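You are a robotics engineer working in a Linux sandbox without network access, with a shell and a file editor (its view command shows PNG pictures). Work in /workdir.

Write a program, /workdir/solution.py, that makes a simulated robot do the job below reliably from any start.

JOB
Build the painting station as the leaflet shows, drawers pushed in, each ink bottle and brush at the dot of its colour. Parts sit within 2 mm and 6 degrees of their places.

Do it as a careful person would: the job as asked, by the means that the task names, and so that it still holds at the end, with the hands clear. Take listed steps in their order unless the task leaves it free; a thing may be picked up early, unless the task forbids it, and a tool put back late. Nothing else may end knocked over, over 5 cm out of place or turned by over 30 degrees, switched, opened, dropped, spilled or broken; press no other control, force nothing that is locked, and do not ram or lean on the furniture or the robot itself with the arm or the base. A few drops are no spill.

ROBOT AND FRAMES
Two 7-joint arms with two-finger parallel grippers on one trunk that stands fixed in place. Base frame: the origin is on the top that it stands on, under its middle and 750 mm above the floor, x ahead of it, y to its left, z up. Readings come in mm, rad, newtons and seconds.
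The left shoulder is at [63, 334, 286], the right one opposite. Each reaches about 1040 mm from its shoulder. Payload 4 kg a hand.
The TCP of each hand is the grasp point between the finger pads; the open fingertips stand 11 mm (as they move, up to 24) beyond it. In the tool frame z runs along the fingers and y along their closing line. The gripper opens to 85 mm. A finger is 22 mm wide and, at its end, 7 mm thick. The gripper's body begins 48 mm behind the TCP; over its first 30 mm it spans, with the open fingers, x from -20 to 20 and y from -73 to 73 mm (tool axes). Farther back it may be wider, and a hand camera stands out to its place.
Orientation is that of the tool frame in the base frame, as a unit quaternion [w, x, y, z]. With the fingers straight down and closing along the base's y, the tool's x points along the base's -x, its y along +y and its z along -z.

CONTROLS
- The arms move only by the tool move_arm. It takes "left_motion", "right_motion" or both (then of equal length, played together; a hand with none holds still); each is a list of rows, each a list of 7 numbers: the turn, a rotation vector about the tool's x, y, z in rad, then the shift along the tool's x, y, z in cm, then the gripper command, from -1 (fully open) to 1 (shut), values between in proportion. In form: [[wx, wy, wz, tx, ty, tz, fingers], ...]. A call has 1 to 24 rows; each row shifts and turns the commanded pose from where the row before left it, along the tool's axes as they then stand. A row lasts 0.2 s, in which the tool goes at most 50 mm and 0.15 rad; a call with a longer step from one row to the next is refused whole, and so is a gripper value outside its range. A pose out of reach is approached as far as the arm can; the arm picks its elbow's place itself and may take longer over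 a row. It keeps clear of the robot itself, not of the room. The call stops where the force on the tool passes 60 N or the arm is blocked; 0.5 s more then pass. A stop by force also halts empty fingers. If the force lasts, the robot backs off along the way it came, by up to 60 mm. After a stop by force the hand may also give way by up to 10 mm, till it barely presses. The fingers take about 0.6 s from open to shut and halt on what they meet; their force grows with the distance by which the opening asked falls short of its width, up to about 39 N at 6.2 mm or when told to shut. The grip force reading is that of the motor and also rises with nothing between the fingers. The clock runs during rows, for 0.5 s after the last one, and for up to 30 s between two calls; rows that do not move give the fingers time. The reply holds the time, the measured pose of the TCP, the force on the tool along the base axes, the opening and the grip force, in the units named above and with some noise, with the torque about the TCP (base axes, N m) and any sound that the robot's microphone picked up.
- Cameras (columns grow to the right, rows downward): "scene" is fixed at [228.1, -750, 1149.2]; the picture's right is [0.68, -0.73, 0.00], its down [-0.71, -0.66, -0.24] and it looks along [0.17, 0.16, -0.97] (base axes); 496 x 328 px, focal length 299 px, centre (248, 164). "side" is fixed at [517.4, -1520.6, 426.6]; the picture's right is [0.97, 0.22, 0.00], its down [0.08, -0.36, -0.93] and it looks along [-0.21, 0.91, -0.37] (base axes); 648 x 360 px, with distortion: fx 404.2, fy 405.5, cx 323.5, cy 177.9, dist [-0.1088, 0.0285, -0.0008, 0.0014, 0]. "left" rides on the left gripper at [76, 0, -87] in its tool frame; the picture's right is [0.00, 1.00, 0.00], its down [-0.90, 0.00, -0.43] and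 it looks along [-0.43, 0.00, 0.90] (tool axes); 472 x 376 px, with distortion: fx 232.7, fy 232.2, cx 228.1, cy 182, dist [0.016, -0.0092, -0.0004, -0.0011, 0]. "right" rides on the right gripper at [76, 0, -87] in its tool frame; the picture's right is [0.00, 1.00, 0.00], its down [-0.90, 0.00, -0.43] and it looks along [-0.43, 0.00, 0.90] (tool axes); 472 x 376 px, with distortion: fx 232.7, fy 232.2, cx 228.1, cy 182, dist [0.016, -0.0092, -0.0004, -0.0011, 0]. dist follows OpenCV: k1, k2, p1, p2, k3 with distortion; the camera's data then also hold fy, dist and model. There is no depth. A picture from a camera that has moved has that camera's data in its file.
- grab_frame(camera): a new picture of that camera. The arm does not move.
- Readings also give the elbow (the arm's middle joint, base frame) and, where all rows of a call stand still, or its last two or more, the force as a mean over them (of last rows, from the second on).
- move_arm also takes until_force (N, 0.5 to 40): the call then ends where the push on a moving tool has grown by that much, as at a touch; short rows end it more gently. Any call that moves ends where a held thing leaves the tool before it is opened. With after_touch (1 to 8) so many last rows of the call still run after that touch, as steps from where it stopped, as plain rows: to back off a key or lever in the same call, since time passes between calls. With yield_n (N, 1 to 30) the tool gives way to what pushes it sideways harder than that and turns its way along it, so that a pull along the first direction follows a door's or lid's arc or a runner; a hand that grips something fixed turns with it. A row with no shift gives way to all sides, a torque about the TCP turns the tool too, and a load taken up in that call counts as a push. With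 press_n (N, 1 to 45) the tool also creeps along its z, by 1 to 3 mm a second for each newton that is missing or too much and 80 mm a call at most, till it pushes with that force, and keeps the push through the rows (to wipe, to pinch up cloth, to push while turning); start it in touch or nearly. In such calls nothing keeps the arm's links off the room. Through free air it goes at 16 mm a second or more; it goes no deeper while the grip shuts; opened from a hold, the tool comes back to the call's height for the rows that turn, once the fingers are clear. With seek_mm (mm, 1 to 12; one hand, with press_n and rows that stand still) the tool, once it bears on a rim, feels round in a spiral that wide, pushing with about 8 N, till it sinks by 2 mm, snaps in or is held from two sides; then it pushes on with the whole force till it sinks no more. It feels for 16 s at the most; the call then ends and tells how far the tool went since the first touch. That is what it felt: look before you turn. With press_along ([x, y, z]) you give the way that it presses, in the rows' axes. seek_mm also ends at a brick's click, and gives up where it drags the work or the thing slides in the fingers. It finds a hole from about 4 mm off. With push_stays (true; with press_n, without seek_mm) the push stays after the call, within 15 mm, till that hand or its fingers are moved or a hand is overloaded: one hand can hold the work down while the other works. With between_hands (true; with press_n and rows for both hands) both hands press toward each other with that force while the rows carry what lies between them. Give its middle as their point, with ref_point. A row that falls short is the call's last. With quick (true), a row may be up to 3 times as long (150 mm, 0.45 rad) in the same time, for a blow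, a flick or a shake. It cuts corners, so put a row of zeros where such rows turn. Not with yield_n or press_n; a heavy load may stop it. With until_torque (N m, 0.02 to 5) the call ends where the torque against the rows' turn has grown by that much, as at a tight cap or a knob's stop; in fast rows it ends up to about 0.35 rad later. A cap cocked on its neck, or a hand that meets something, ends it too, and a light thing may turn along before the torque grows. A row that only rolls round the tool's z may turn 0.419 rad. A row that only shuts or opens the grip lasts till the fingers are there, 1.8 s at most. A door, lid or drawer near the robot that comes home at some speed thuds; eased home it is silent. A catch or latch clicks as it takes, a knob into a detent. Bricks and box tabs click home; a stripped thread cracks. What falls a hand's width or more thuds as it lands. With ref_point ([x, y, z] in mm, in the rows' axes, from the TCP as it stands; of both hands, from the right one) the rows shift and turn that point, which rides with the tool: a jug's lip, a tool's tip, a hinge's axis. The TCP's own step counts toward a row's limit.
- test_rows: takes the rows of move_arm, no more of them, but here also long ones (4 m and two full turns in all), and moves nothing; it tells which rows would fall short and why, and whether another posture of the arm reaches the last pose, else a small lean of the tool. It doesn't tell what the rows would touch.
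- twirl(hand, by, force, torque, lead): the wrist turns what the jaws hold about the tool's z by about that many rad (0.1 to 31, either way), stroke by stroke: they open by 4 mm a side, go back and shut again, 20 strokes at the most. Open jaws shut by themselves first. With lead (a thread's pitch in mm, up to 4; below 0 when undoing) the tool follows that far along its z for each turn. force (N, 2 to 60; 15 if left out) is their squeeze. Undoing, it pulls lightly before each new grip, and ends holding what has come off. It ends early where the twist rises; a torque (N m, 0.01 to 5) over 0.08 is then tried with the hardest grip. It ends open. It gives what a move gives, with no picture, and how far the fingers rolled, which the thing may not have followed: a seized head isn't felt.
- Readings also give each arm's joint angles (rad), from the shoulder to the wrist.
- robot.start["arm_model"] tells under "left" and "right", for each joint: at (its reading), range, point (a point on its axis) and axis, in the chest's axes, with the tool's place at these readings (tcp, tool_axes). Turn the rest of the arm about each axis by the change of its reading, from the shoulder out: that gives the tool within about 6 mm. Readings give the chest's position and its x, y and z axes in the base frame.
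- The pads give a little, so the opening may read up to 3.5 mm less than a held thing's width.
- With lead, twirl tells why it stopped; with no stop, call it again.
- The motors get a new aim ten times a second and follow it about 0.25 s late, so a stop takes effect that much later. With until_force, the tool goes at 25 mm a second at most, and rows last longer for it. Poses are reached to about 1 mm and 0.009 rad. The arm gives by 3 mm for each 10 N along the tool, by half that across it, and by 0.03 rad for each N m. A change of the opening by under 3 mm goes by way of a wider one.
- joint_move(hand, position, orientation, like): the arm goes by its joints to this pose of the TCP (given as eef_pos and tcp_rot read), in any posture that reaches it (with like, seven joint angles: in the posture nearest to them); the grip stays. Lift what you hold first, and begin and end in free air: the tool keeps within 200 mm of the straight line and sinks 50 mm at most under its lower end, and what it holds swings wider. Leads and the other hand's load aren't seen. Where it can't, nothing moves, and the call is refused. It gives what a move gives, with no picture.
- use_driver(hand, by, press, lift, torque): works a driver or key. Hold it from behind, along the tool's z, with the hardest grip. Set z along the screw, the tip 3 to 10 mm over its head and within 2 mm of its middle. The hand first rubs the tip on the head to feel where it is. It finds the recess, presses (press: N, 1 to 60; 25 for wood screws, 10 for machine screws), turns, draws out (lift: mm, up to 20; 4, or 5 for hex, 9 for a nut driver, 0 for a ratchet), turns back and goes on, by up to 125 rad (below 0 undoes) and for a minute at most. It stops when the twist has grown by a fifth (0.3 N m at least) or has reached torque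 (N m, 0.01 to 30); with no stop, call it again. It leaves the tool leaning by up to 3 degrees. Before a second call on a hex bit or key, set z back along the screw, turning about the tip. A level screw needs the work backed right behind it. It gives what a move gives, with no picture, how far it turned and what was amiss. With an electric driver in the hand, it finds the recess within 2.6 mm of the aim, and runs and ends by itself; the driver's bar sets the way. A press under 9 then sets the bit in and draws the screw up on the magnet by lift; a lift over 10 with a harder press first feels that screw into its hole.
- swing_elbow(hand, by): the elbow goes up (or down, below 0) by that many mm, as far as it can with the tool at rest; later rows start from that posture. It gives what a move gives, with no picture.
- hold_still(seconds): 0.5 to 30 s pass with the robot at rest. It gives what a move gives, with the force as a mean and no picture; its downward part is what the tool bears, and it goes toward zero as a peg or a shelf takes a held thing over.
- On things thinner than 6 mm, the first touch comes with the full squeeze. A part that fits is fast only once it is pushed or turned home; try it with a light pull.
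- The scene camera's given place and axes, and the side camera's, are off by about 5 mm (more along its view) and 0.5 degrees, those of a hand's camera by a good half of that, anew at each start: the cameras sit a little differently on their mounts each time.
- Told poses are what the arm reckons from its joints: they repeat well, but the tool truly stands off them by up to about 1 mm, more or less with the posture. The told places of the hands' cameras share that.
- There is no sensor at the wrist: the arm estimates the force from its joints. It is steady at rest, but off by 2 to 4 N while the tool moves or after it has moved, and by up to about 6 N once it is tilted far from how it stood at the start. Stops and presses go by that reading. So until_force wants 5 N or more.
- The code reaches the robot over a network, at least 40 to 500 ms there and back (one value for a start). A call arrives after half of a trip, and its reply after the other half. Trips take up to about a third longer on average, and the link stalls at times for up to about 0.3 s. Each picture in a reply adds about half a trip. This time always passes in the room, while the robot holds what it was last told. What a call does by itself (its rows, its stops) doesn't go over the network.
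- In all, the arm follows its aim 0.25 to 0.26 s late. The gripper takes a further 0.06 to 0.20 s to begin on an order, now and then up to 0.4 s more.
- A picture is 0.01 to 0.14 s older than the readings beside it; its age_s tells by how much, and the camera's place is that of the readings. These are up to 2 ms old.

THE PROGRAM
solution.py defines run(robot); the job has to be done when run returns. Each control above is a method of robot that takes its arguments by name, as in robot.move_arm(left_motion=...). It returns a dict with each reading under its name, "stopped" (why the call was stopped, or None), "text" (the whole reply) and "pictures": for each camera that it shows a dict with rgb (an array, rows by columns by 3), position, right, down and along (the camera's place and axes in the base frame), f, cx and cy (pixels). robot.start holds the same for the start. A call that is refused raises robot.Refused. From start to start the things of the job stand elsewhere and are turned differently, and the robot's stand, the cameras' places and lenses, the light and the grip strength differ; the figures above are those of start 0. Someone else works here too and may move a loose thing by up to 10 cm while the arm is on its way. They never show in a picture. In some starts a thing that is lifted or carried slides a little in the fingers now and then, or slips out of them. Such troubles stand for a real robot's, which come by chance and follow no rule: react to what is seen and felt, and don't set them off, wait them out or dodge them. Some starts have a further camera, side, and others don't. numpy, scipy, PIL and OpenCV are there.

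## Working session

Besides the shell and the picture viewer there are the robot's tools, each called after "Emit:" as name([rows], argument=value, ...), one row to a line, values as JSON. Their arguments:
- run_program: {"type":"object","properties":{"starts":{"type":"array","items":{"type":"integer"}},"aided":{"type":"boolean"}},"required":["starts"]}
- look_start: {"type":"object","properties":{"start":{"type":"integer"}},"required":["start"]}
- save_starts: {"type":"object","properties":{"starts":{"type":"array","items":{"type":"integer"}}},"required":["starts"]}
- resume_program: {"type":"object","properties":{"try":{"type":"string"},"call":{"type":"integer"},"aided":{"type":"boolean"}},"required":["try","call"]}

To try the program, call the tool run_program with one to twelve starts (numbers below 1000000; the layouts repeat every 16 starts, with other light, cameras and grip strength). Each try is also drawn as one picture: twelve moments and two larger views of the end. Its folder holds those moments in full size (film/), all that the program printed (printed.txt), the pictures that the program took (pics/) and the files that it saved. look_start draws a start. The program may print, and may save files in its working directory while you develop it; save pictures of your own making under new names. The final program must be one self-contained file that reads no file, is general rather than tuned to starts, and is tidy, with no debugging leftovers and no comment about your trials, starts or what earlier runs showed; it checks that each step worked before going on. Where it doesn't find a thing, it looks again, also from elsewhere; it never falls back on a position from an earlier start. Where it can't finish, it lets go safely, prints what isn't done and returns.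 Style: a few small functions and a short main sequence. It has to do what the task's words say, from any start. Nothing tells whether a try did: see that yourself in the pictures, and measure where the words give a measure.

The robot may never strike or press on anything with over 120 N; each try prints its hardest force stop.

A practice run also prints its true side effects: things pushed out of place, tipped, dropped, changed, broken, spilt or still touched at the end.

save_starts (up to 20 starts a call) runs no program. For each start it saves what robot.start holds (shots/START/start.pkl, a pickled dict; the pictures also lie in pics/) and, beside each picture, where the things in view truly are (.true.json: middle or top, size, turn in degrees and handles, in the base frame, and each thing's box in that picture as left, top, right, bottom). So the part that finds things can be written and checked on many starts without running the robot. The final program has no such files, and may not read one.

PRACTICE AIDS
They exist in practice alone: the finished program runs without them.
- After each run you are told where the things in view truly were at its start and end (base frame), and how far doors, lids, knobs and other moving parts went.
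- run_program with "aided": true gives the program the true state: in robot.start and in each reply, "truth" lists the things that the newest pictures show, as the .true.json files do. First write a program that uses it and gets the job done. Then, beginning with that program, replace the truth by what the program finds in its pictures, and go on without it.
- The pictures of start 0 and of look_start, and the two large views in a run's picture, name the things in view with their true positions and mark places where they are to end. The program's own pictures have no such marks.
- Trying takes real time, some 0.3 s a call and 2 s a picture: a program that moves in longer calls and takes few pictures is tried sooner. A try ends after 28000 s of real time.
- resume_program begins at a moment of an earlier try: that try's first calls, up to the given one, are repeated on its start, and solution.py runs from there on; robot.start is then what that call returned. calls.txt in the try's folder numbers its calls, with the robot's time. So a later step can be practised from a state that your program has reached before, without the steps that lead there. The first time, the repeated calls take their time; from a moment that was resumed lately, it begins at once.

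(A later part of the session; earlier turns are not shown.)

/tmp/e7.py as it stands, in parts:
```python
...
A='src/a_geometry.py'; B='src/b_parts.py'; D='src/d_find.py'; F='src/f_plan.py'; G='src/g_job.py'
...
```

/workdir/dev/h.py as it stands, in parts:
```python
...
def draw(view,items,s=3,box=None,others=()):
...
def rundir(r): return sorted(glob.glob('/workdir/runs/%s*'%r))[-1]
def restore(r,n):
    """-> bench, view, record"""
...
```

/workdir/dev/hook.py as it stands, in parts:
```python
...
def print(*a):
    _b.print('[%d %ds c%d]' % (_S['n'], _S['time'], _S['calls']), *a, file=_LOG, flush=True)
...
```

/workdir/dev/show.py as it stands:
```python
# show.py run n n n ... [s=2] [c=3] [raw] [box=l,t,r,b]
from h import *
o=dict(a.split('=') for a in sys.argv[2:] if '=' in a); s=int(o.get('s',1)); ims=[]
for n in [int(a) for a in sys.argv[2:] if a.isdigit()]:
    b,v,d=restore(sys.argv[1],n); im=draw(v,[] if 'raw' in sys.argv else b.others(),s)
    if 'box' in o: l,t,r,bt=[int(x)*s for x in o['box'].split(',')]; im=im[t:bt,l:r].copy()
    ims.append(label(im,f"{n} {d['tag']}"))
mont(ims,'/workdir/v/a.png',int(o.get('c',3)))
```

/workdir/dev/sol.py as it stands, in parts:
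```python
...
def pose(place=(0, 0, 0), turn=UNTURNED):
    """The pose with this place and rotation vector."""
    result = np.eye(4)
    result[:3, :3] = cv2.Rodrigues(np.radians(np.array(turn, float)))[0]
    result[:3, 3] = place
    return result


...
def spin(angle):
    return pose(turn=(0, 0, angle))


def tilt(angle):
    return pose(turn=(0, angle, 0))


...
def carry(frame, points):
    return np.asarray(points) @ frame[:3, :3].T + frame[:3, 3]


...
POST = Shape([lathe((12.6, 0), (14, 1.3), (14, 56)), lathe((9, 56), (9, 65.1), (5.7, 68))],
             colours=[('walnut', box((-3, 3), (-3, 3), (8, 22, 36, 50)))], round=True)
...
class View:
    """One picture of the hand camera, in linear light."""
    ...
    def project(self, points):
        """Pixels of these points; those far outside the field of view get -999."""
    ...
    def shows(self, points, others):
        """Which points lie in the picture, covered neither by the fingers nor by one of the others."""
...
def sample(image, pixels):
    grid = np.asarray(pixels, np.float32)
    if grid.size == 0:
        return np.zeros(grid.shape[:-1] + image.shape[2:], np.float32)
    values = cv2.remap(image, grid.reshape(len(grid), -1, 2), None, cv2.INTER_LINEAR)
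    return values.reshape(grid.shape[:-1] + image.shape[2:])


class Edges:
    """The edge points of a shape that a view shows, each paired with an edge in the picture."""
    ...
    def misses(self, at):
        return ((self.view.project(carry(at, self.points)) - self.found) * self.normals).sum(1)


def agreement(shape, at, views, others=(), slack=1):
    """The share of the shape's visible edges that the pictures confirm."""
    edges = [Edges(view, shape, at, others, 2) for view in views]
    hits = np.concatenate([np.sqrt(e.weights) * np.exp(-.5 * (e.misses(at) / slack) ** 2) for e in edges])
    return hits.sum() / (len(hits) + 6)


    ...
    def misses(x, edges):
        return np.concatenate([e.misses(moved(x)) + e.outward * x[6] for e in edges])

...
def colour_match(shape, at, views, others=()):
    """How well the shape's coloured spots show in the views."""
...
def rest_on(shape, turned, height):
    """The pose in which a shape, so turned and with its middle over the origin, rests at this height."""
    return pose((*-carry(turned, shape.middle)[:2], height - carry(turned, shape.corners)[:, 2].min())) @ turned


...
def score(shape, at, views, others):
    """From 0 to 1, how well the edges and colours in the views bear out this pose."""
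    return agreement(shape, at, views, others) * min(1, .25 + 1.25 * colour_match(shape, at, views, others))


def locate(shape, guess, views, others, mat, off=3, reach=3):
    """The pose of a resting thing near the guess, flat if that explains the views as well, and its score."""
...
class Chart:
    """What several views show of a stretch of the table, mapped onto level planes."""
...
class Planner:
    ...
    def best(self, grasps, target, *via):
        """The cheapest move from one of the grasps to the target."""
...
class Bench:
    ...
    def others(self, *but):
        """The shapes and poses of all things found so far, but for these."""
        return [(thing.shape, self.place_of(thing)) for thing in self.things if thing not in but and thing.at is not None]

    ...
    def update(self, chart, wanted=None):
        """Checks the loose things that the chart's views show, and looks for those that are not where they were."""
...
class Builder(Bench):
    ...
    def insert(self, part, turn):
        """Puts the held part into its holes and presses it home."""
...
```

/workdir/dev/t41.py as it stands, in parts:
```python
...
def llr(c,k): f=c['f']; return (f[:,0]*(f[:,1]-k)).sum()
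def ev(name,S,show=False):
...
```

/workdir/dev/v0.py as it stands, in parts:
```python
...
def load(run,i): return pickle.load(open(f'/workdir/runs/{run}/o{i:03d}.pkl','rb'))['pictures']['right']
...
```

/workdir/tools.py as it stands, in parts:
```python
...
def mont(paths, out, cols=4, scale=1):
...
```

View /workdir/v/a.png

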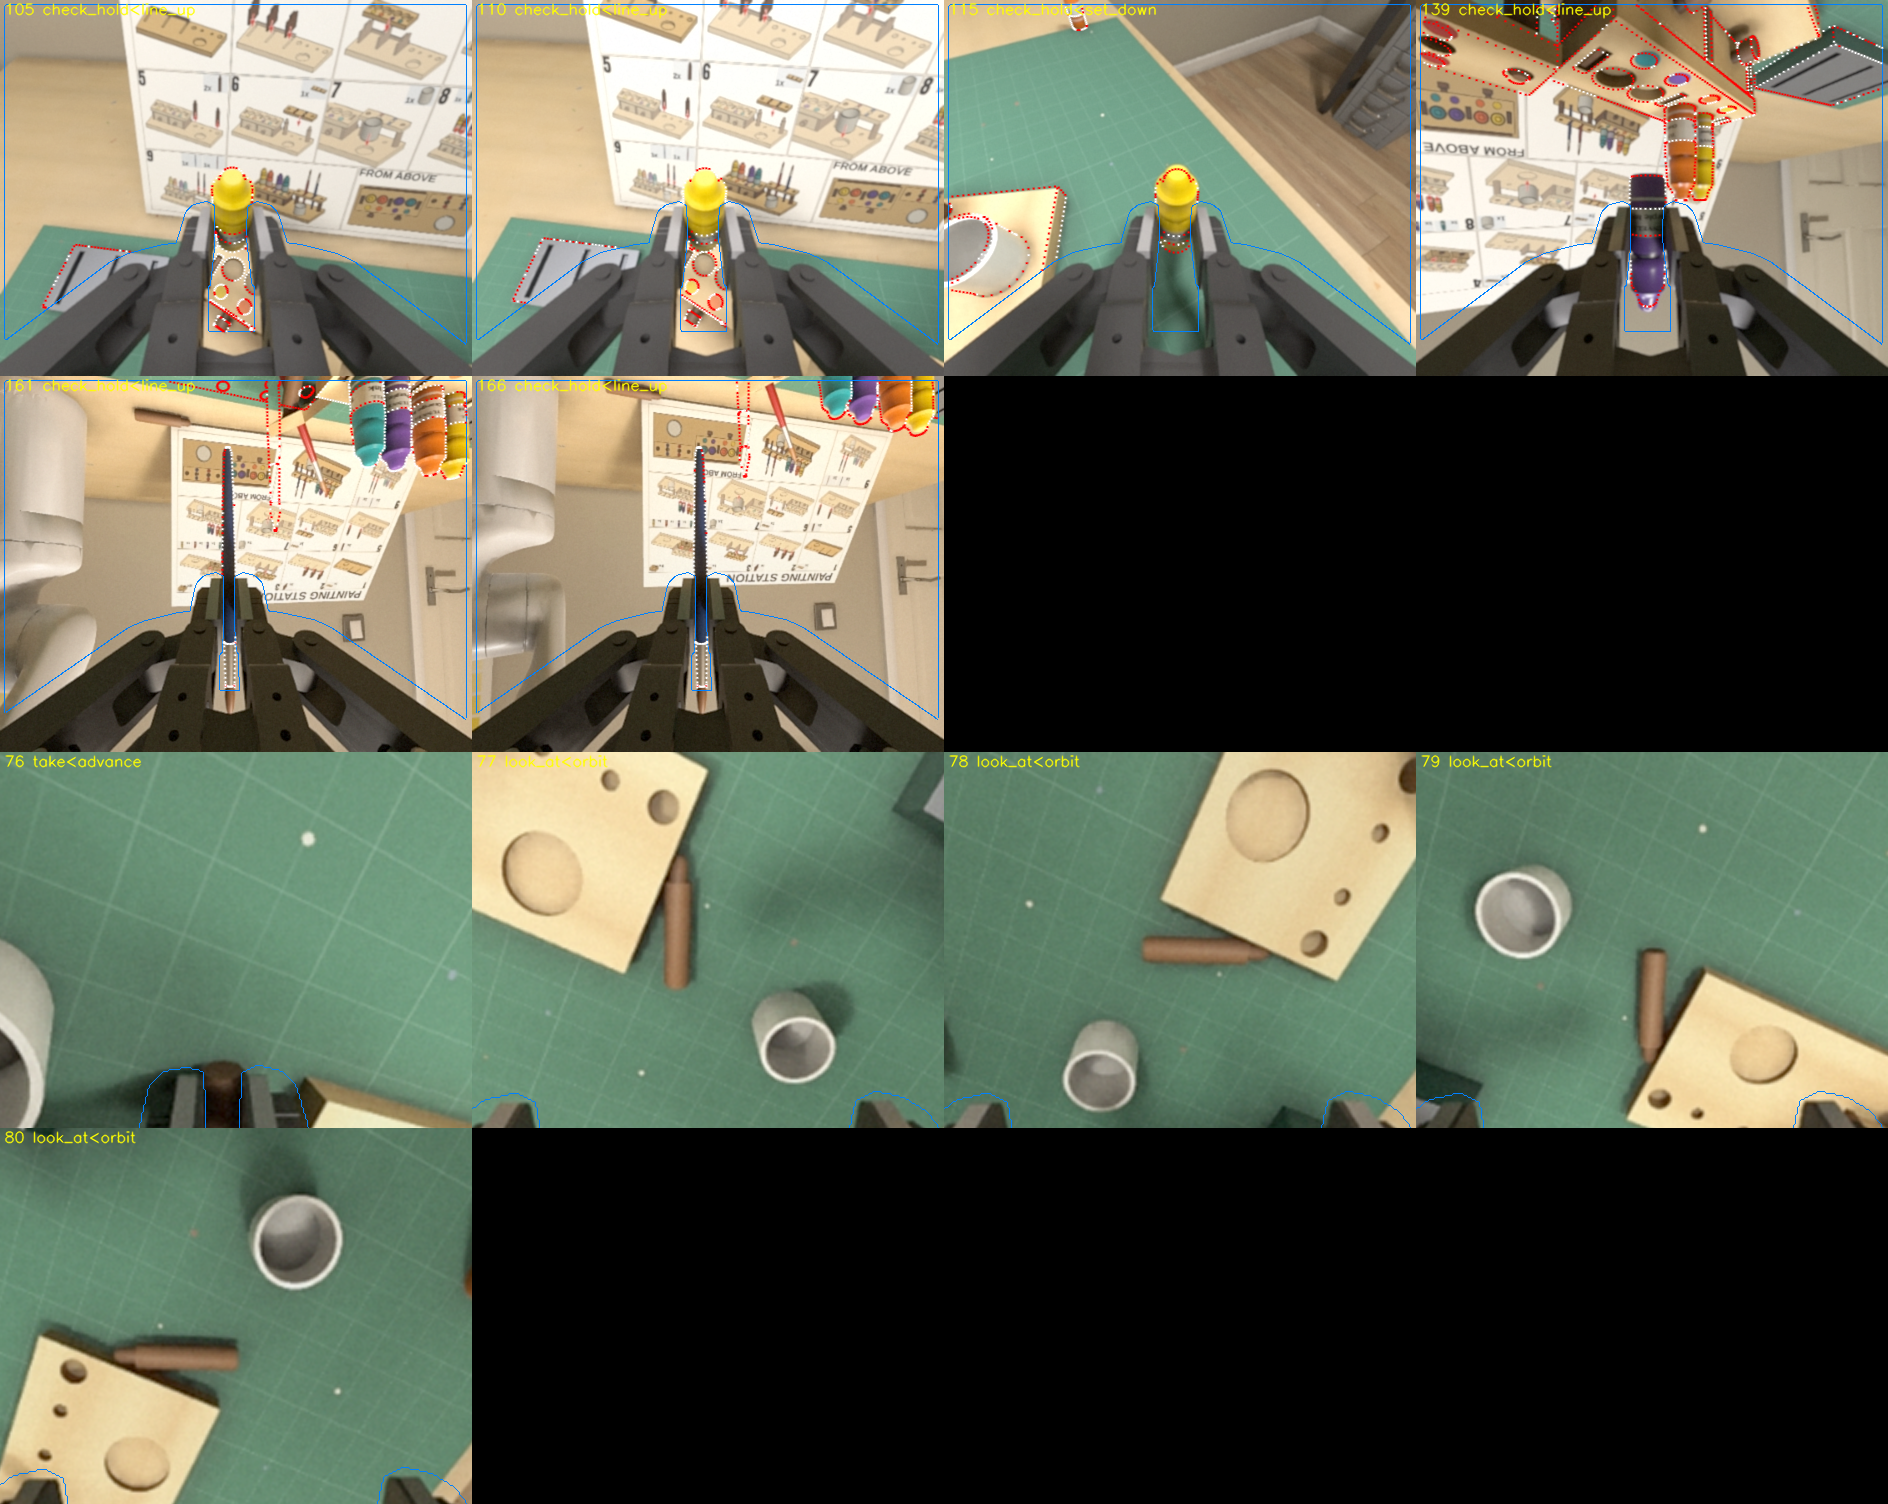

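```bash
cd /workdir/dev && cat > t42.py <<'EOF'
# t42.py run:n:part ... : trace an orbit search
from h import *
L,RL=sol.locate,sol.relocate
for a in sys.argv[1:]:
    if ':' not in a: continue
    r,n,k=a.split(':'); n=int(n); b,_,d=restore(r,n); p=b.parts[int(k)]
    recs=[pickle.load(open(f'{rundir(r)}/v{i:03d}.pkl','rb')) for i in range(n,n+4)]
    views=[View(b.arm.camera,x['picture'],x['state']['width']) for x in recs]; p.at=None
    c=np.mean([carry(v.tool,[0,0,(v.tool[2,3]-9)/-v.tool[2,2]]) for v in views],0)
    def tr(f,name):
        def g(shape,guess,*A,**K):
            at,v=f(shape,guess,*A,**K)
            if shape is p.shape and sys._getframe(1).f_code.co_name=='consider' and 'trace' in sys.argv: print('  ',name,carry(guess,shape.middle).round(),guess[2,:3].round(1),'->',carry(at,shape.middle).round(),at[2,:3].round(2),round(v,2),'seen',[round(float(w.shows(carry(at,shape.points[::4]),A[1]).mean()),1) for w in views])
            return at,v
        return g
    sol.locate,sol.relocate=tr(L,'loc'),tr(RL,'RELOC'); t0=time.time()
    b.update(Chart(views,(c[0]-170,c[0]+170),(c[1]-170,c[1]+170)),p)
    T=[t for x in recs for t in x['truth'] or () if all(w in t['name'] for w in p.name.split())]
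    if p.at is None: print(a,'NONE'); continue
    m=carry(p.at,p.shape.middle); t=min(T,key=lambda t:norm(m-t['centre']),default=None)
    print(a,p.name,m.round(),p.at[2,:3].round(2),'score %.2f'%score(p.shape,p.at,views,b.others(p)),t and ('err %.1f'%norm(m-t['centre']),t['tilt']),'%.0fs'%(time.time()-t0),flush=True)
EOF
python t42.py 021_start66:77:7 trace
```

```text
   loc [ 296. -581.   45.] [0. 0. 1.] -> [ 296. -583.   47.] [ 0.05 -0.04  1.  ] 0.44 seen [0.1, 0.6, 0.0, 0.0]
   loc [ 338. -461.   45.] [0. 0. 1.] -> [ 337. -463.   43.] [-0. -0.  1.] 0.41 seen [1.0, 1.0, 1.0, 1.0]
   loc [ 530. -311.   45.] [0. 0. 1.] -> [ 528. -314.   43.] [-0.  0.  1.] 0.19 seen [0.5, 1.0, 0.0, 0.7]
   loc [ 527. -590.   45.] [0. 0. 1.] -> [ 526. -587.   43.] [-0. -0.  1.] 0.09 seen [1.0, 0.0, 0.4, 0.8]
   loc [ 530. -341.   45.] [0. 0. 1.] -> [ 529. -340.   43.] [-0.  0.  1.] 0.16 seen [0.9, 1.0, 0.0, 0.9]
   loc [ 530. -461.   45.] [0. 0. 1.] -> [ 530. -460.   49.] [0.16 0.03 0.99] 0.17 seen [1.0, 1.0, 0.0, 0.6]
   loc [ 530. -425.   45.] [0. 0. 1.] -> [ 530. -424.   50.] [ 0.16 -0.01  0.99] 0.18 seen [1.0, 1.0, 0.0, 1.0]
   loc [ 191. -287.   45.] [0. 0. 1.] -> [ 192. -289.   43.] [-0.  0.  1.] 0.3 seen [0.1, 0.7, 1.0, 0.0]
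   loc [ 209. -275.   45.] [0. 0. 1.] -> [ 212. -276.   43.] [-0. -0.  1.] 0.19 seen [0.2, 0.7, 1.0, 0.0]
   loc [ 530. -599.   34.] [0. 0. 1.] -> [ 530. -599.   34.] [-0. -0.  1.] 0.08 seen [1.0, 0.0, 0.4, 0.8]
   loc [ 344. -608.   45.] [0. 0. 1.] -> [ 339. -610.   40.] [-0.2   0.1   0.98] 0.42 seen [0.4, 0.0, 0.4, 0.6]
   loc [ 524. -545.   45.] [0. 0. 1.] -> [ 528. -543.   43.] [0. 0. 1.] 0.1 seen [0.7, 0.0, 0.9, 0.8]
   loc [ 530. -308.   34.] [0. 0. 1.] -> [ 531. -310.   34.] [-0. -0.  1.] 0.18 seen [0.6, 1.0, 0.0, 0.7]
   loc [ 530. -338.   34.] [0. 0. 1.] -> [ 528. -342.   34.] [-0.  0.  1.] 0.15 seen [1.0, 1.0, 0.0, 0.8]
   loc [ 191. -287.   34.] [0. 0. 1.] -> [ 191. -288.   34.] [-0. -0.  1.] 0.3 seen [0.1, 0.8, 0.9, 0.0]
   loc [ 530. -356.   34.] [0. 0. 1.] -> [ 531. -355.   34.] [0. 0. 1.] 0.13 seen [1.0, 1.0, 0.0, 0.9]
   RELOC [ 296. -583.   47.] [ 0.1 -0.   1. ] -> [ 299. -578.   64.] [-0.12 -0.32  0.94] 0.51 seen [0.5, 0.8, 0.1, 0.0]
   RELOC [ 339. -610.   40.] [-0.2  0.1  1. ] -> [ 343. -622.   59.] [ 0. -0.  1.] 0.48 seen [0.3, 0.0, 0.7, 0.8]
   loc [ 344. -458.   18.] [-1.  0.  0.] -> [ 344. -458.   15.] [-1.    0.09 -0.  ] 0.56 seen [1.0, 0.9, 1.0, 1.0]
   loc [ 461. -338.   18.] [-1.  0.  0.] -> [ 462. -340.   15.] [-1.  0. -0.] 0.16 seen [0.8, 0.8, 0.2, 0.8]
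   loc [ 494. -347.   18.] [-1.  0.  0.] -> [ 498. -342.   16.] [-1. -0.  0.] 0.11 seen [0.1, 0.7, 0.0, 0.5]
   loc [ 386. -581.   18.] [-1.  0.  0.] -> [ 379. -579.   16.] [-1.  0.  0.] 0.06 seen [0.5, 0.3, 0.6, 0.5]
   loc [ 263. -530.   18.] [-1.  0.  0.] -> [ 269. -535.   16.] [-1.  0.  0.] 0.07 seen [0.4, 0.4, 0.4, 0.6]
   loc [ 386. -533.   18.] [-1.  0.  0.] -> [ 380. -534.   16.] [-1. -0. -0.] 0.09 seen [0.5, 0.7, 0.7, 0.6]
   RELOC [ 344. -458.   15.] [-1.   0.1 -0. ] -> [ 343. -459.   15.] [-0.99 -0.13  0.  ] 0.65 seen [1.0, 0.9, 1.0, 1.0]
   RELOC [ 462. -340.   15.] [-1.  0. -0.] -> [ 463. -340.   18.] [-0.84 -0.05 -0.54] 0.21 seen [0.8, 0.8, 0.1, 0.8]
   loc [ 296. -581.   40.] [-0.4  0.   0.9] -> [ 296. -580.   41.] [-0.33 -0.03  0.94] 0.71 seen [0.1, 0.4, 0.0, 0.0]
   loc [ 344. -458.   13.] [-1.  0.  0.] -> [ 344. -458.   15.] [-1.  0.  0.] 0.55 seen [1.0, 0.9, 1.0, 1.0]
   loc [ 314. -569.   74.] [-0.4  0.   0.9] -> [ 315. -569.   73.] [-0.37 -0.01  0.93] 0.51 seen [1.0, 1.0, 0.0, 0.0]
   loc [ 344. -458.   25.] [-0.9  0.   0.4] -> [ 344. -460.   21.] [-0.97  0.02  0.23] 0.57 seen [1.0, 1.0, 1.0, 1.0]
   loc [ 344. -458.   22.] [-0.9  0.  -0.4] -> [ 344. -459.   15.] [-1.    0.03  0.  ] 0.64 seen [1.0, 0.9, 1.0, 1.0]
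   loc [ 356. -452.   32.] [-0.7  0.  -0.7] -> [ 354. -453.   29.] [-0.75 -0.1  -0.65] 0.53 seen [1.0, 1.0, 1.0, 1.0]
   loc [ 311. -584.   32.] [-0.7  0.  -0.7] -> [ 306. -585.   27.] [-0.6   0.02 -0.8 ] 0.69 seen [0.1, 0.3, 0.0, 0.0]
   loc [ 362. -449.   39.] [-0.4  0.  -0.9] -> [ 360. -448.   39.] [-0.36  0.02 -0.93] 0.57 seen [1.0, 1.0, 1.0, 1.0]
   loc [ 296. -584.   40.] [0. 0. 1.] -> [ 296. -584.   38.] [0.04 0.04 1.  ] 0.46 seen [0.1, 0.5, 0.0, 0.0]
   loc [ 311. -581.   39.] [-0.4  0.  -0.9] -> [ 314. -581.   39.] [-0.37  0.04 -0.93] 0.43 seen [0.6, 0.6, 0.0, 0.0]
   loc [ 338. -461.   32.] [-0.7  0.  -0.7] -> [ 337. -463.   35.] [-0.75  0.01 -0.66] 0.57 seen [0.9, 0.9, 0.9, 0.9]
   loc [ 356. -452.   22.] [-0.9  0.  -0.4] -> [ 355. -454.   19.] [-0.92 -0.06 -0.39] 0.51 seen [1.0, 1.0, 1.0, 1.0]
   loc [ 359. -452.   40.] [-0.4  0.   0.9] -> [ 357. -452.   36.] [-0.43 -0.    0.9 ] 0.46 seen [1.0, 1.0, 1.0, 1.0]
   loc [ 305. -584.   35.] [-0.7  0.   0.7] -> [ 303. -584.   30.] [-0.56 -0.04  0.82] 0.68 seen [0.1, 0.3, 0.0, 0.0]
   loc [ 314. -581.   40.] [-0.4  0.   0.9] -> [ 316. -581.   40.] [-0.43  0.03  0.9 ] 0.48 seen [0.7, 0.7, 0.0, 0.0]
   loc [ 356. -452.   13.] [-1.  0.  0.] -> [ 354. -454.   15.] [-1.  0. -0.] 0.57 seen [1.0, 1.0, 1.0, 1.0]
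   loc [ 338. -461.   40.] [0. 0. 1.] -> [ 337. -463.   43.] [-0. -0.  1.] 0.41 seen [1.0, 1.0, 1.0, 1.0]
   loc [ 299. -578.   47.] [-1.  0.  0.] -> [ 302. -580.   41.] [-0.99  0.    0.11] 0.43 seen [0.5, 0.7, 0.2, 0.3]
   loc [ 314. -575.   56.] [-0.4  0.  -0.9] -> [ 312. -575.   56.] [-0.36 -0.03 -0.93] 0.53 seen [1.0, 1.0, 0.0, 0.0]
   loc [ 311. -578.   47.] [-1.  0.  0.] -> [ 312. -580.   43.] [-0.99  0.01  0.14] 0.37 seen [0.7, 0.8, 0.0, 0.3]
   loc [ 296. -584.   39.] [-0.4  0.  -0.9] -> [ 296. -581.   38.] [-0.33  0.03 -0.94] 0.77 seen [0.1, 0.4, 0.0, 0.0]
   loc [ 308. -578.   52.] [-0.7  0.   0.7] -> [ 308. -577.   50.] [-0.67 -0.01  0.74] 0.44 seen [0.6, 0.7, 0.1, 0.1]
   loc [ 314. -578.   49.] [-0.7  0.  -0.7] -> [ 314. -578.   47.] [-0.72  0.04 -0.7 ] 0.4 seen [0.7, 0.8, 0.0, 0.3]
   loc [ 305. -572.   74.] [0. 0. 1.] -> [ 305. -571.   77.] [-0.   -0.05  1.  ] 0.31 seen [0.8, 0.9, 0.1, 0.0]
   RELOC [ 296. -581.   38.] [-0.3  0.  -0.9] -> [ 296. -581.   39.] [-0.34  0.03 -0.94] 0.77 seen [0.1, 0.4, 0.0, 0.0]
021_start66:77:7 post [ 296. -581.   39.] [-0.34  0.03 -0.94] score 0.77 ('err 14.0', 0) 17s
```

```bash
cd /workdir/dev && cat > /tmp/t.py <<'EOF'
import sys; sys.path.insert(0,'/workdir/dev')
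from h import *
r='021_start66'; n=77; b,_,d=restore(r,n); p=b.parts[7]
views=[View(b.arm.camera,x['picture'],x['state']['width']) for x in (pickle.load(open(f'{rundir(r)}/v{i:03d}.pkl','rb')) for i in range(n,n+4))]
O=b.others(p); best=[]
for yaw in range(0,360,15):
    g=pose((343,-458,0))@spin(yaw)@rest_on(POST,tilt(90),9); at,v=locate(POST,g,views,O,b.mat); best.append((v,yaw,at))
best.sort(key=lambda x:-x[0]); v,yaw,at=best[0]; print([(round(x[0],2),x[1]) for x in best[:5]],agreement(POST,at,views,O),colour_match(POST,at,views,O))
spots=np.array([s for _,s in POST.colours])
for w in views:
    px=sample(w.image,w.project(carry(at,spots))); R,G,B=np.log((px+1e-3)/w.camera.mat).T; print(np.median(R-G),np.median(B-G),np.median(G),agreement(POST,at,[w],O))
mont([draw(w,[(POST,at)],4,(carry(at,POST.middle),45),O) for w in views],'/workdir/v/a.png',4)
EOF
python /tmp/t.py
```

```text
[(np.float64(0.65), 210), (np.float64(0.64), 195), (np.float64(0.56), 15), (np.float64(0.55), 30), (np.float64(0.55), 45)] 0.6479449079228182 0.9355103
1.7363895 -0.32464862 -0.4468732 0.6174257501438473
1.7340943 -0.31893736 -0.6215429 0.7240789013049674
1.7087092 -0.29935974 -0.36569688 0.5857711660007372
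1.7067933 -0.33445495 -0.59881604 0.5439676722752033
```

View /workdir/v/a.png

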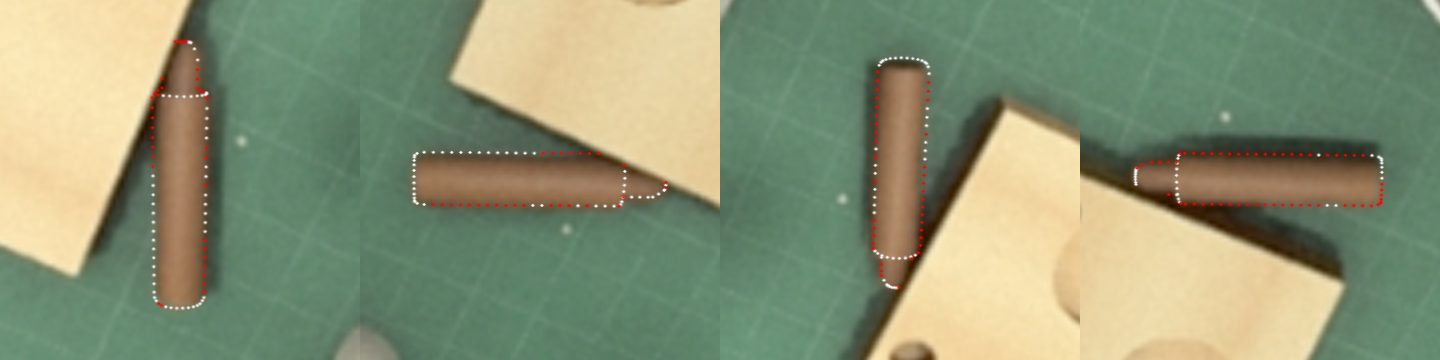

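```bash
cd /workdir/dev && sed -n '/\[109 /,/\[146 /p' ../runs/021_start78/log.txt | grep -v -e joint_move -e hold_still | cut -c1-150; python - <<'EOF'
import pickle
for n in (112,113,114,117,126,127,128,131,140,141):
    d=pickle.load(open('/workdir/runs/021_start78/v%03d.pkl'%n,'rb')); print(n,d['tag'],[(t['centre'],t['yaw'],t['tilt']) for t in d['truth'] if 'purple' in t['name']])
EOF
python show.py 021_start78 112 113 114 115 126 127 128 140 c=4
```

```text
[109 589s c310]    goal [ 0.17 -0.15  0.11] [ 0.  -0.   0.2] agree 0.71
[109 589s c310]    sits [0.24 0.06 0.23] [-0.3 -0.3  0.3] 0.79 True
[109 589s c310] purple bottle
[110 623s c312]    plan purple bottle [ 483.4 -952.4   10.4] score 0.79 cost 13.4 tilt 21/15
[111 650s c316]    hold [-0.79 -0.47  0.  ] [-0.1  0.1 -0.3] agree 0.72
[111 650s c316]    relay
[112 680s c320]    hold [-0.09  0.12 -0.08] [-0.  -0.2  0. ] agree 0.81
[113 681s c322]    hold [-0.03  0.02  0.04] [0.  0.  0.1] agree 0.81
[114 723s c329]    search: purple bottle
[126 799s c357]    found: [ 470. -456.   19.] [ 0. -1.  0.] err 2
[126 799s c357]    plan purple bottle [ 469.8 -420.5   18.8] score 0.60 cost 7.5 tilt 45/45
[127 834s c359]    plan purple bottle [ 469.3 -420.    15.9] score 0.69 cost 7.6 tilt 46/45
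[128 862s c363] purple bottle: it is not in the fingers
[128 865s c365]    search: purple bottle
[140 940s c393]    found: [ 460. -377.   19.] [ 0. -1. -0.] err 8
[141 976s c395]    search: purple bottle
[145 994s c405]    found: [ 460. -386.   19.] [ 0.1 -1.   0. ] err 1
[145 994s c405]    plan purple bottle [ 458.3 -349.9   19.2] score 0.66 cost 8.4 tilt 45/45
[146 1037s c410]    plan purple bottle [ 457.4 -349.1   15.6] score 0.72 cost 8.0 tilt 46/45
112 check_hold<lower_to [([465.0, -454.0, 39.0], 116.0, 90)]
113 sight<take [([468.0, -456.0, 19.0], -180.0, 90)]
114 look_at<orbit [([468.0, -456.0, 19.0], -180.0, 90)]
117 look_at<orbit [([468.0, -456.0, 19.0], -180.0, 90)]
126 sight<take [([468.0, -456.0, 19.0], -180.0, 90)]
127 take<advance [([459.0, -385.0, 19.0], -177.0, 90)]
128 look_at<orbit [([459.0, -385.0, 19.0], -177.0, 90)]
131 look_at<orbit [([459.0, -385.0, 19.0], -177.0, 90)]
140 sight<take [([459.0, -385.0, 19.0], -177.0, 90)]
141 look_at<orbit [([459.0, -385.0, 19.0], -177.0, 90)]
```

View /workdir/v/a.png

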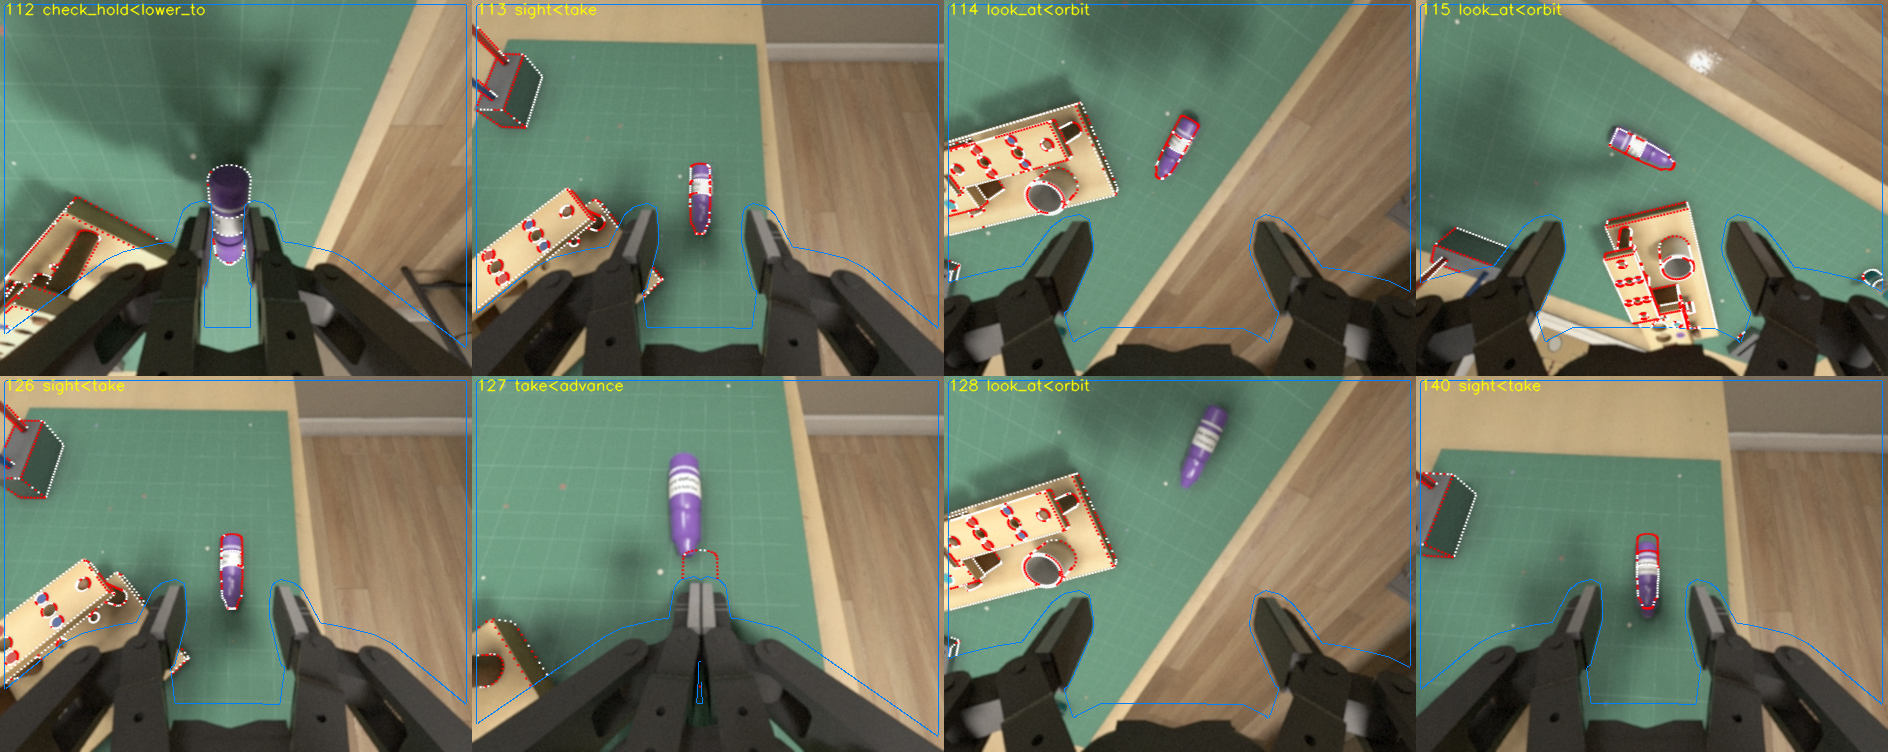

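```bash
cd /workdir/dev && cat > /tmp/t.py <<'EOF'
import sys; sys.path.insert(0,'/workdir/dev')
from h import *
for run in sorted(glob.glob('/workdir/runs/021*')+glob.glob('/workdir/runs/020*')):
    r=os.path.basename(run); b,v,d=restore(r,12)
    views=[View(b.arm.camera,x['picture'],x['state']['width']) for x in (pickle.load(open(f'{run}/v{i:03d}.pkl','rb')) for i in range(12))]
    out=[]
    for p in [b.base]+[b.parts[k] for k in (0,3,4,6,9,10,11,12,13,14)]:
        if p.at is None: continue
        O=b.others(p); E=[Edges(w,p.shape,p.at,O,2) for w in views]
        m=np.concatenate([e.misses(p.at)*e.outward for e in E]); w=np.concatenate([e.weights*abs(e.outward) for e in E])
        out.append('%s %.2f/%.2f'%(p.name[:3],np.median(m[w>.3]),agreement(p.shape,p.at,views,O)))
    print(r[4:],*out)
EOF
python /tmp/t.py
```

```text
start48 bas 0.02/0.93 upr -0.08/0.88 dec 0.17/0.90 dra 0.26/0.91 pos -0.01/0.92 wat 0.12/0.92 yel 0.06/0.87 ora 0.22/0.87 pur 0.31/0.83 tea 0.10/0.89 red -0.08/0.89
start49 bas 0.09/0.91 upr -0.06/0.86 dec 0.03/0.91 dra 0.27/0.84 pos -0.01/0.91 wat -0.02/0.88 yel 0.12/0.87 ora 0.41/0.85 pur 0.11/0.86 tea 0.31/0.78 red -0.05/0.89
start50 bas 0.07/0.91 upr -0.04/0.87 dec 0.08/0.93 dra 0.32/0.87 pos 0.00/0.93 wat 0.11/0.89 yel 0.15/0.87 ora 0.28/0.81 pur 0.08/0.90 tea 0.03/0.87 red -0.08/0.93
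start51 bas 0.04/0.84 upr 0.05/0.68 dec 0.16/0.88 dra 0.28/0.82 pos 0.09/0.81 wat 0.03/0.85 yel 0.31/0.74 ora 0.33/0.79 pur 0.01/0.85 tea 0.12/0.79 red -0.07/0.90
start53 bas 0.03/0.91 upr -0.06/0.88 dec 0.11/0.92 dra 0.41/0.86 pos 0.01/0.94 wat 0.06/0.92 yel 0.15/0.89 ora 0.21/0.87 pur 0.15/0.88 tea 0.17/0.88 red -0.05/0.92
start54 bas -0.00/0.90 upr -0.06/0.92 dec -0.08/0.88 dra 0.25/0.88 pos -0.01/0.96 wat 0.04/0.90 yel 0.06/0.92 ora 0.10/0.88 pur 0.05/0.88 tea 0.28/0.82 red -0.02/0.90
start55 bas 0.03/0.79 upr -0.03/0.77 dec -0.07/0.75 dra 0.40/0.78 pos 0.01/0.85 wat 0.17/0.71 yel 0.28/0.78 ora 0.11/0.77 pur 0.13/0.80 tea 0.25/0.64 red -0.10/0.89
start56 bas 0.09/0.87 upr -0.12/0.84 dec 0.33/0.79 dra 0.43/0.81 pos -0.03/0.85 wat 0.25/0.81 yel 0.27/0.74 ora 0.09/0.86 pur 0.13/0.87 tea 0.05/0.78 red -0.11/0.96
start64 bas 0.03/0.92 upr -0.08/0.88 dec 0.08/0.91 dra 0.32/0.86 pos -0.03/0.91 wat 0.09/0.93 yel 0.10/0.85 ora 0.19/0.88 pur 0.32/0.85 tea -0.00/0.84 red -0.08/0.92
start65 bas 0.00/0.90 upr -0.03/0.87 dec 0.06/0.89 dra 0.29/0.86 pos 0.02/0.93 wat 0.01/0.90 yel 0.15/0.85 ora 0.30/0.88 pur 0.18/0.87 tea 0.14/0.77 red -0.06/0.92
start66 bas 0.02/0.87 upr 0.02/0.86 dec 0.17/0.89 dra 0.36/0.82 pos -0.00/0.89 wat 0.13/0.83 yel 0.19/0.78 ora 0.24/0.79 pur 0.19/0.87 tea 0.08/0.86 red -0.09/0.90
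start67 bas 0.04/0.90 upr -0.05/0.85 dec -0.05/0.92 dra 0.34/0.88 pos -0.03/0.93 wat -0.01/0.95 yel 0.07/0.87 ora 0.13/0.86 pur 0.12/0.93 tea 0.18/0.85 red -0.09/0.93
start68 bas 0.12/0.85 upr -0.12/0.84 dec 0.15/0.81 dra 0.29/0.79 pos 0.00/0.85 wat 0.15/0.84 yel 0.25/0.72 ora 0.40/0.76 pur 0.14/0.84 tea 0.35/0.77 red -0.07/0.87
start69 bas 0.06/0.89 upr -0.02/0.85 dec 0.24/0.79 dra 0.32/0.83 pos -0.02/0.90 wat 0.05/0.85 yel 0.08/0.83 ora 0.38/0.78 pur 0.05/0.88 tea 0.24/0.81 red -0.05/0.90
start70 bas -0.01/0.87 upr -0.04/0.84 dec 0.02/0.87 dra 0.27/0.83 pos 0.01/0.89 wat -0.01/0.82 yel 0.17/0.84 ora 0.14/0.80 pur 0.16/0.84 tea 0.34/0.75 red 0.02/0.85
start78 bas 0.04/0.84 upr -0.06/0.81 dec 0.05/0.88 dra 0.32/0.79 pos -0.02/0.87 wat 0.09/0.82 yel 0.35/0.79 ora 0.17/0.86 pur -0.33/0.74 tea 0.22/0.76 red -0.09/0.91
```

```bash
cd /workdir/dev && cat > /tmp/t.py <<'EOF'
import sys; sys.path.insert(0,'/workdir/dev')
from t41 import *
def S(k0,cap,slope,sw,first):
    def f(C):
        tot=C[0]['f'][:,0].sum()+5 if first else np.median([c['f'][:,0].sum() for c in C])
        return [llr(c,k0)/tot-min(cap,slope*max(norm(c['move'])/36,.15*abs(c['swing'])))-sw*abs(c['swing']) for k,c in enumerate(C)]
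    return f
for first in (0,1):
  for cap,slope in ((.06,.3),(.1,.25),(.1,.5),(.15,.25)):
    for sw in (.002,.004): ev(f'{first} {cap} {slope} {sw}',S(.5,cap,slope,sw,first))
ev('x',S(.5,.1,.25,.002,1),True)
EOF
python /tmp/t.py
```

```text
0 0.06 0.3 0.002 {'as is': '3/0/0 of 243', 'slid': '9/1/1 of 243', 'odd': '0/0/0 of 10'}
0 0.06 0.3 0.004 {'as is': '3/0/0 of 243', 'slid': '10/2/1 of 243', 'odd': '0/0/0 of 10'}
0 0.1 0.25 0.002 {'as is': '2/0/0 of 243', 'slid': '11/5/1 of 243', 'odd': '0/0/0 of 10'}
0 0.1 0.25 0.004 {'as is': '2/0/0 of 243', 'slid': '13/6/1 of 243', 'odd': '0/0/0 of 10'}
0 0.1 0.5 0.002 {'as is': '1/0/0 of 243', 'slid': '9/2/1 of 243', 'odd': '0/0/0 of 10'}
0 0.1 0.5 0.004 {'as is': '1/0/0 of 243', 'slid': '10/2/1 of 243', 'odd': '0/0/0 of 10'}
0 0.15 0.25 0.002 {'as is': '1/0/0 of 243', 'slid': '17/9/1 of 243', 'odd': '0/0/0 of 10'}
0 0.15 0.25 0.004 {'as is': '1/0/0 of 243', 'slid': '19/10/1 of 243', 'odd': '0/0/0 of 10'}
1 0.06 0.3 0.002 {'as is': '3/0/0 of 243', 'slid': '9/1/1 of 243', 'odd': '0/0/0 of 10'}
1 0.06 0.3 0.004 {'as is': '3/0/0 of 243', 'slid': '10/2/1 of 243', 'odd': '0/0/0 of 10'}
1 0.1 0.25 0.002 {'as is': '2/0/0 of 243', 'slid': '10/4/1 of 243', 'odd': '0/0/0 of 10'}
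1 0.1 0.25 0.004 {'as is': '2/0/0 of 243', 'slid': '13/6/1 of 243', 'odd': '0/0/0 of 10'}
1 0.1 0.5 0.002 {'as is': '1/0/0 of 243', 'slid': '9/2/1 of 243', 'odd': '0/0/0 of 10'}
1 0.1 0.5 0.004 {'as is': '1/0/0 of 243', 'slid': '10/2/1 of 243', 'odd': '0/0/0 of 10'}
1 0.15 0.25 0.002 {'as is': '1/0/0 of 243', 'slid': '16/7/1 of 243', 'odd': '0/0/0 of 10'}
1 0.15 0.25 0.004 {'as is': '1/0/0 of 243', 'slid': '18/9/1 of 243', 'odd': '0/0/0 of 10'}
x {'as is': '2/0/0 of 243', 'slid': '10/4/1 of 243', 'odd': '0/0/0 of 10'}
    start64 121 purple bottle slid True [-0.1 -0.8 -4.3] 6 -5 0.82
    start70 68 post slid True [0.  1.6 0.1] 4 13 0.79
    start70 158 red brush as is True [-2.3  2.2 -1.2] 2 1 0.88
    start78 67 post slid True [ 0.8  0.4 -2.2] 9 14 0.75
    start53 133 teal bottle slid True [0.7 3.5 6.4] 1 1 0.76
    start65 27 upright as is True [ 0.8  0.2 -0.9] 4 4 0.88
    start65 27 upright slid True [ 0.8  0.2 -0.8] 4 -8 0.88
    start65 132 red brush slid True [3.2 2.1 0.9] 2 11 0.91
    start68 73 post slid True [-5.4  0.5  0.9] 10 0 0.76
    start68 129 red brush slid False [2.4 2.7 0.8] 1 -15 0.9
    start70 153 teal bottle slid True [1.1 1.8 4.6] 1 -13 0.77
    start78 184 red brush slid True [ 2.1  1.  11.6] 13 0 0.76
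```

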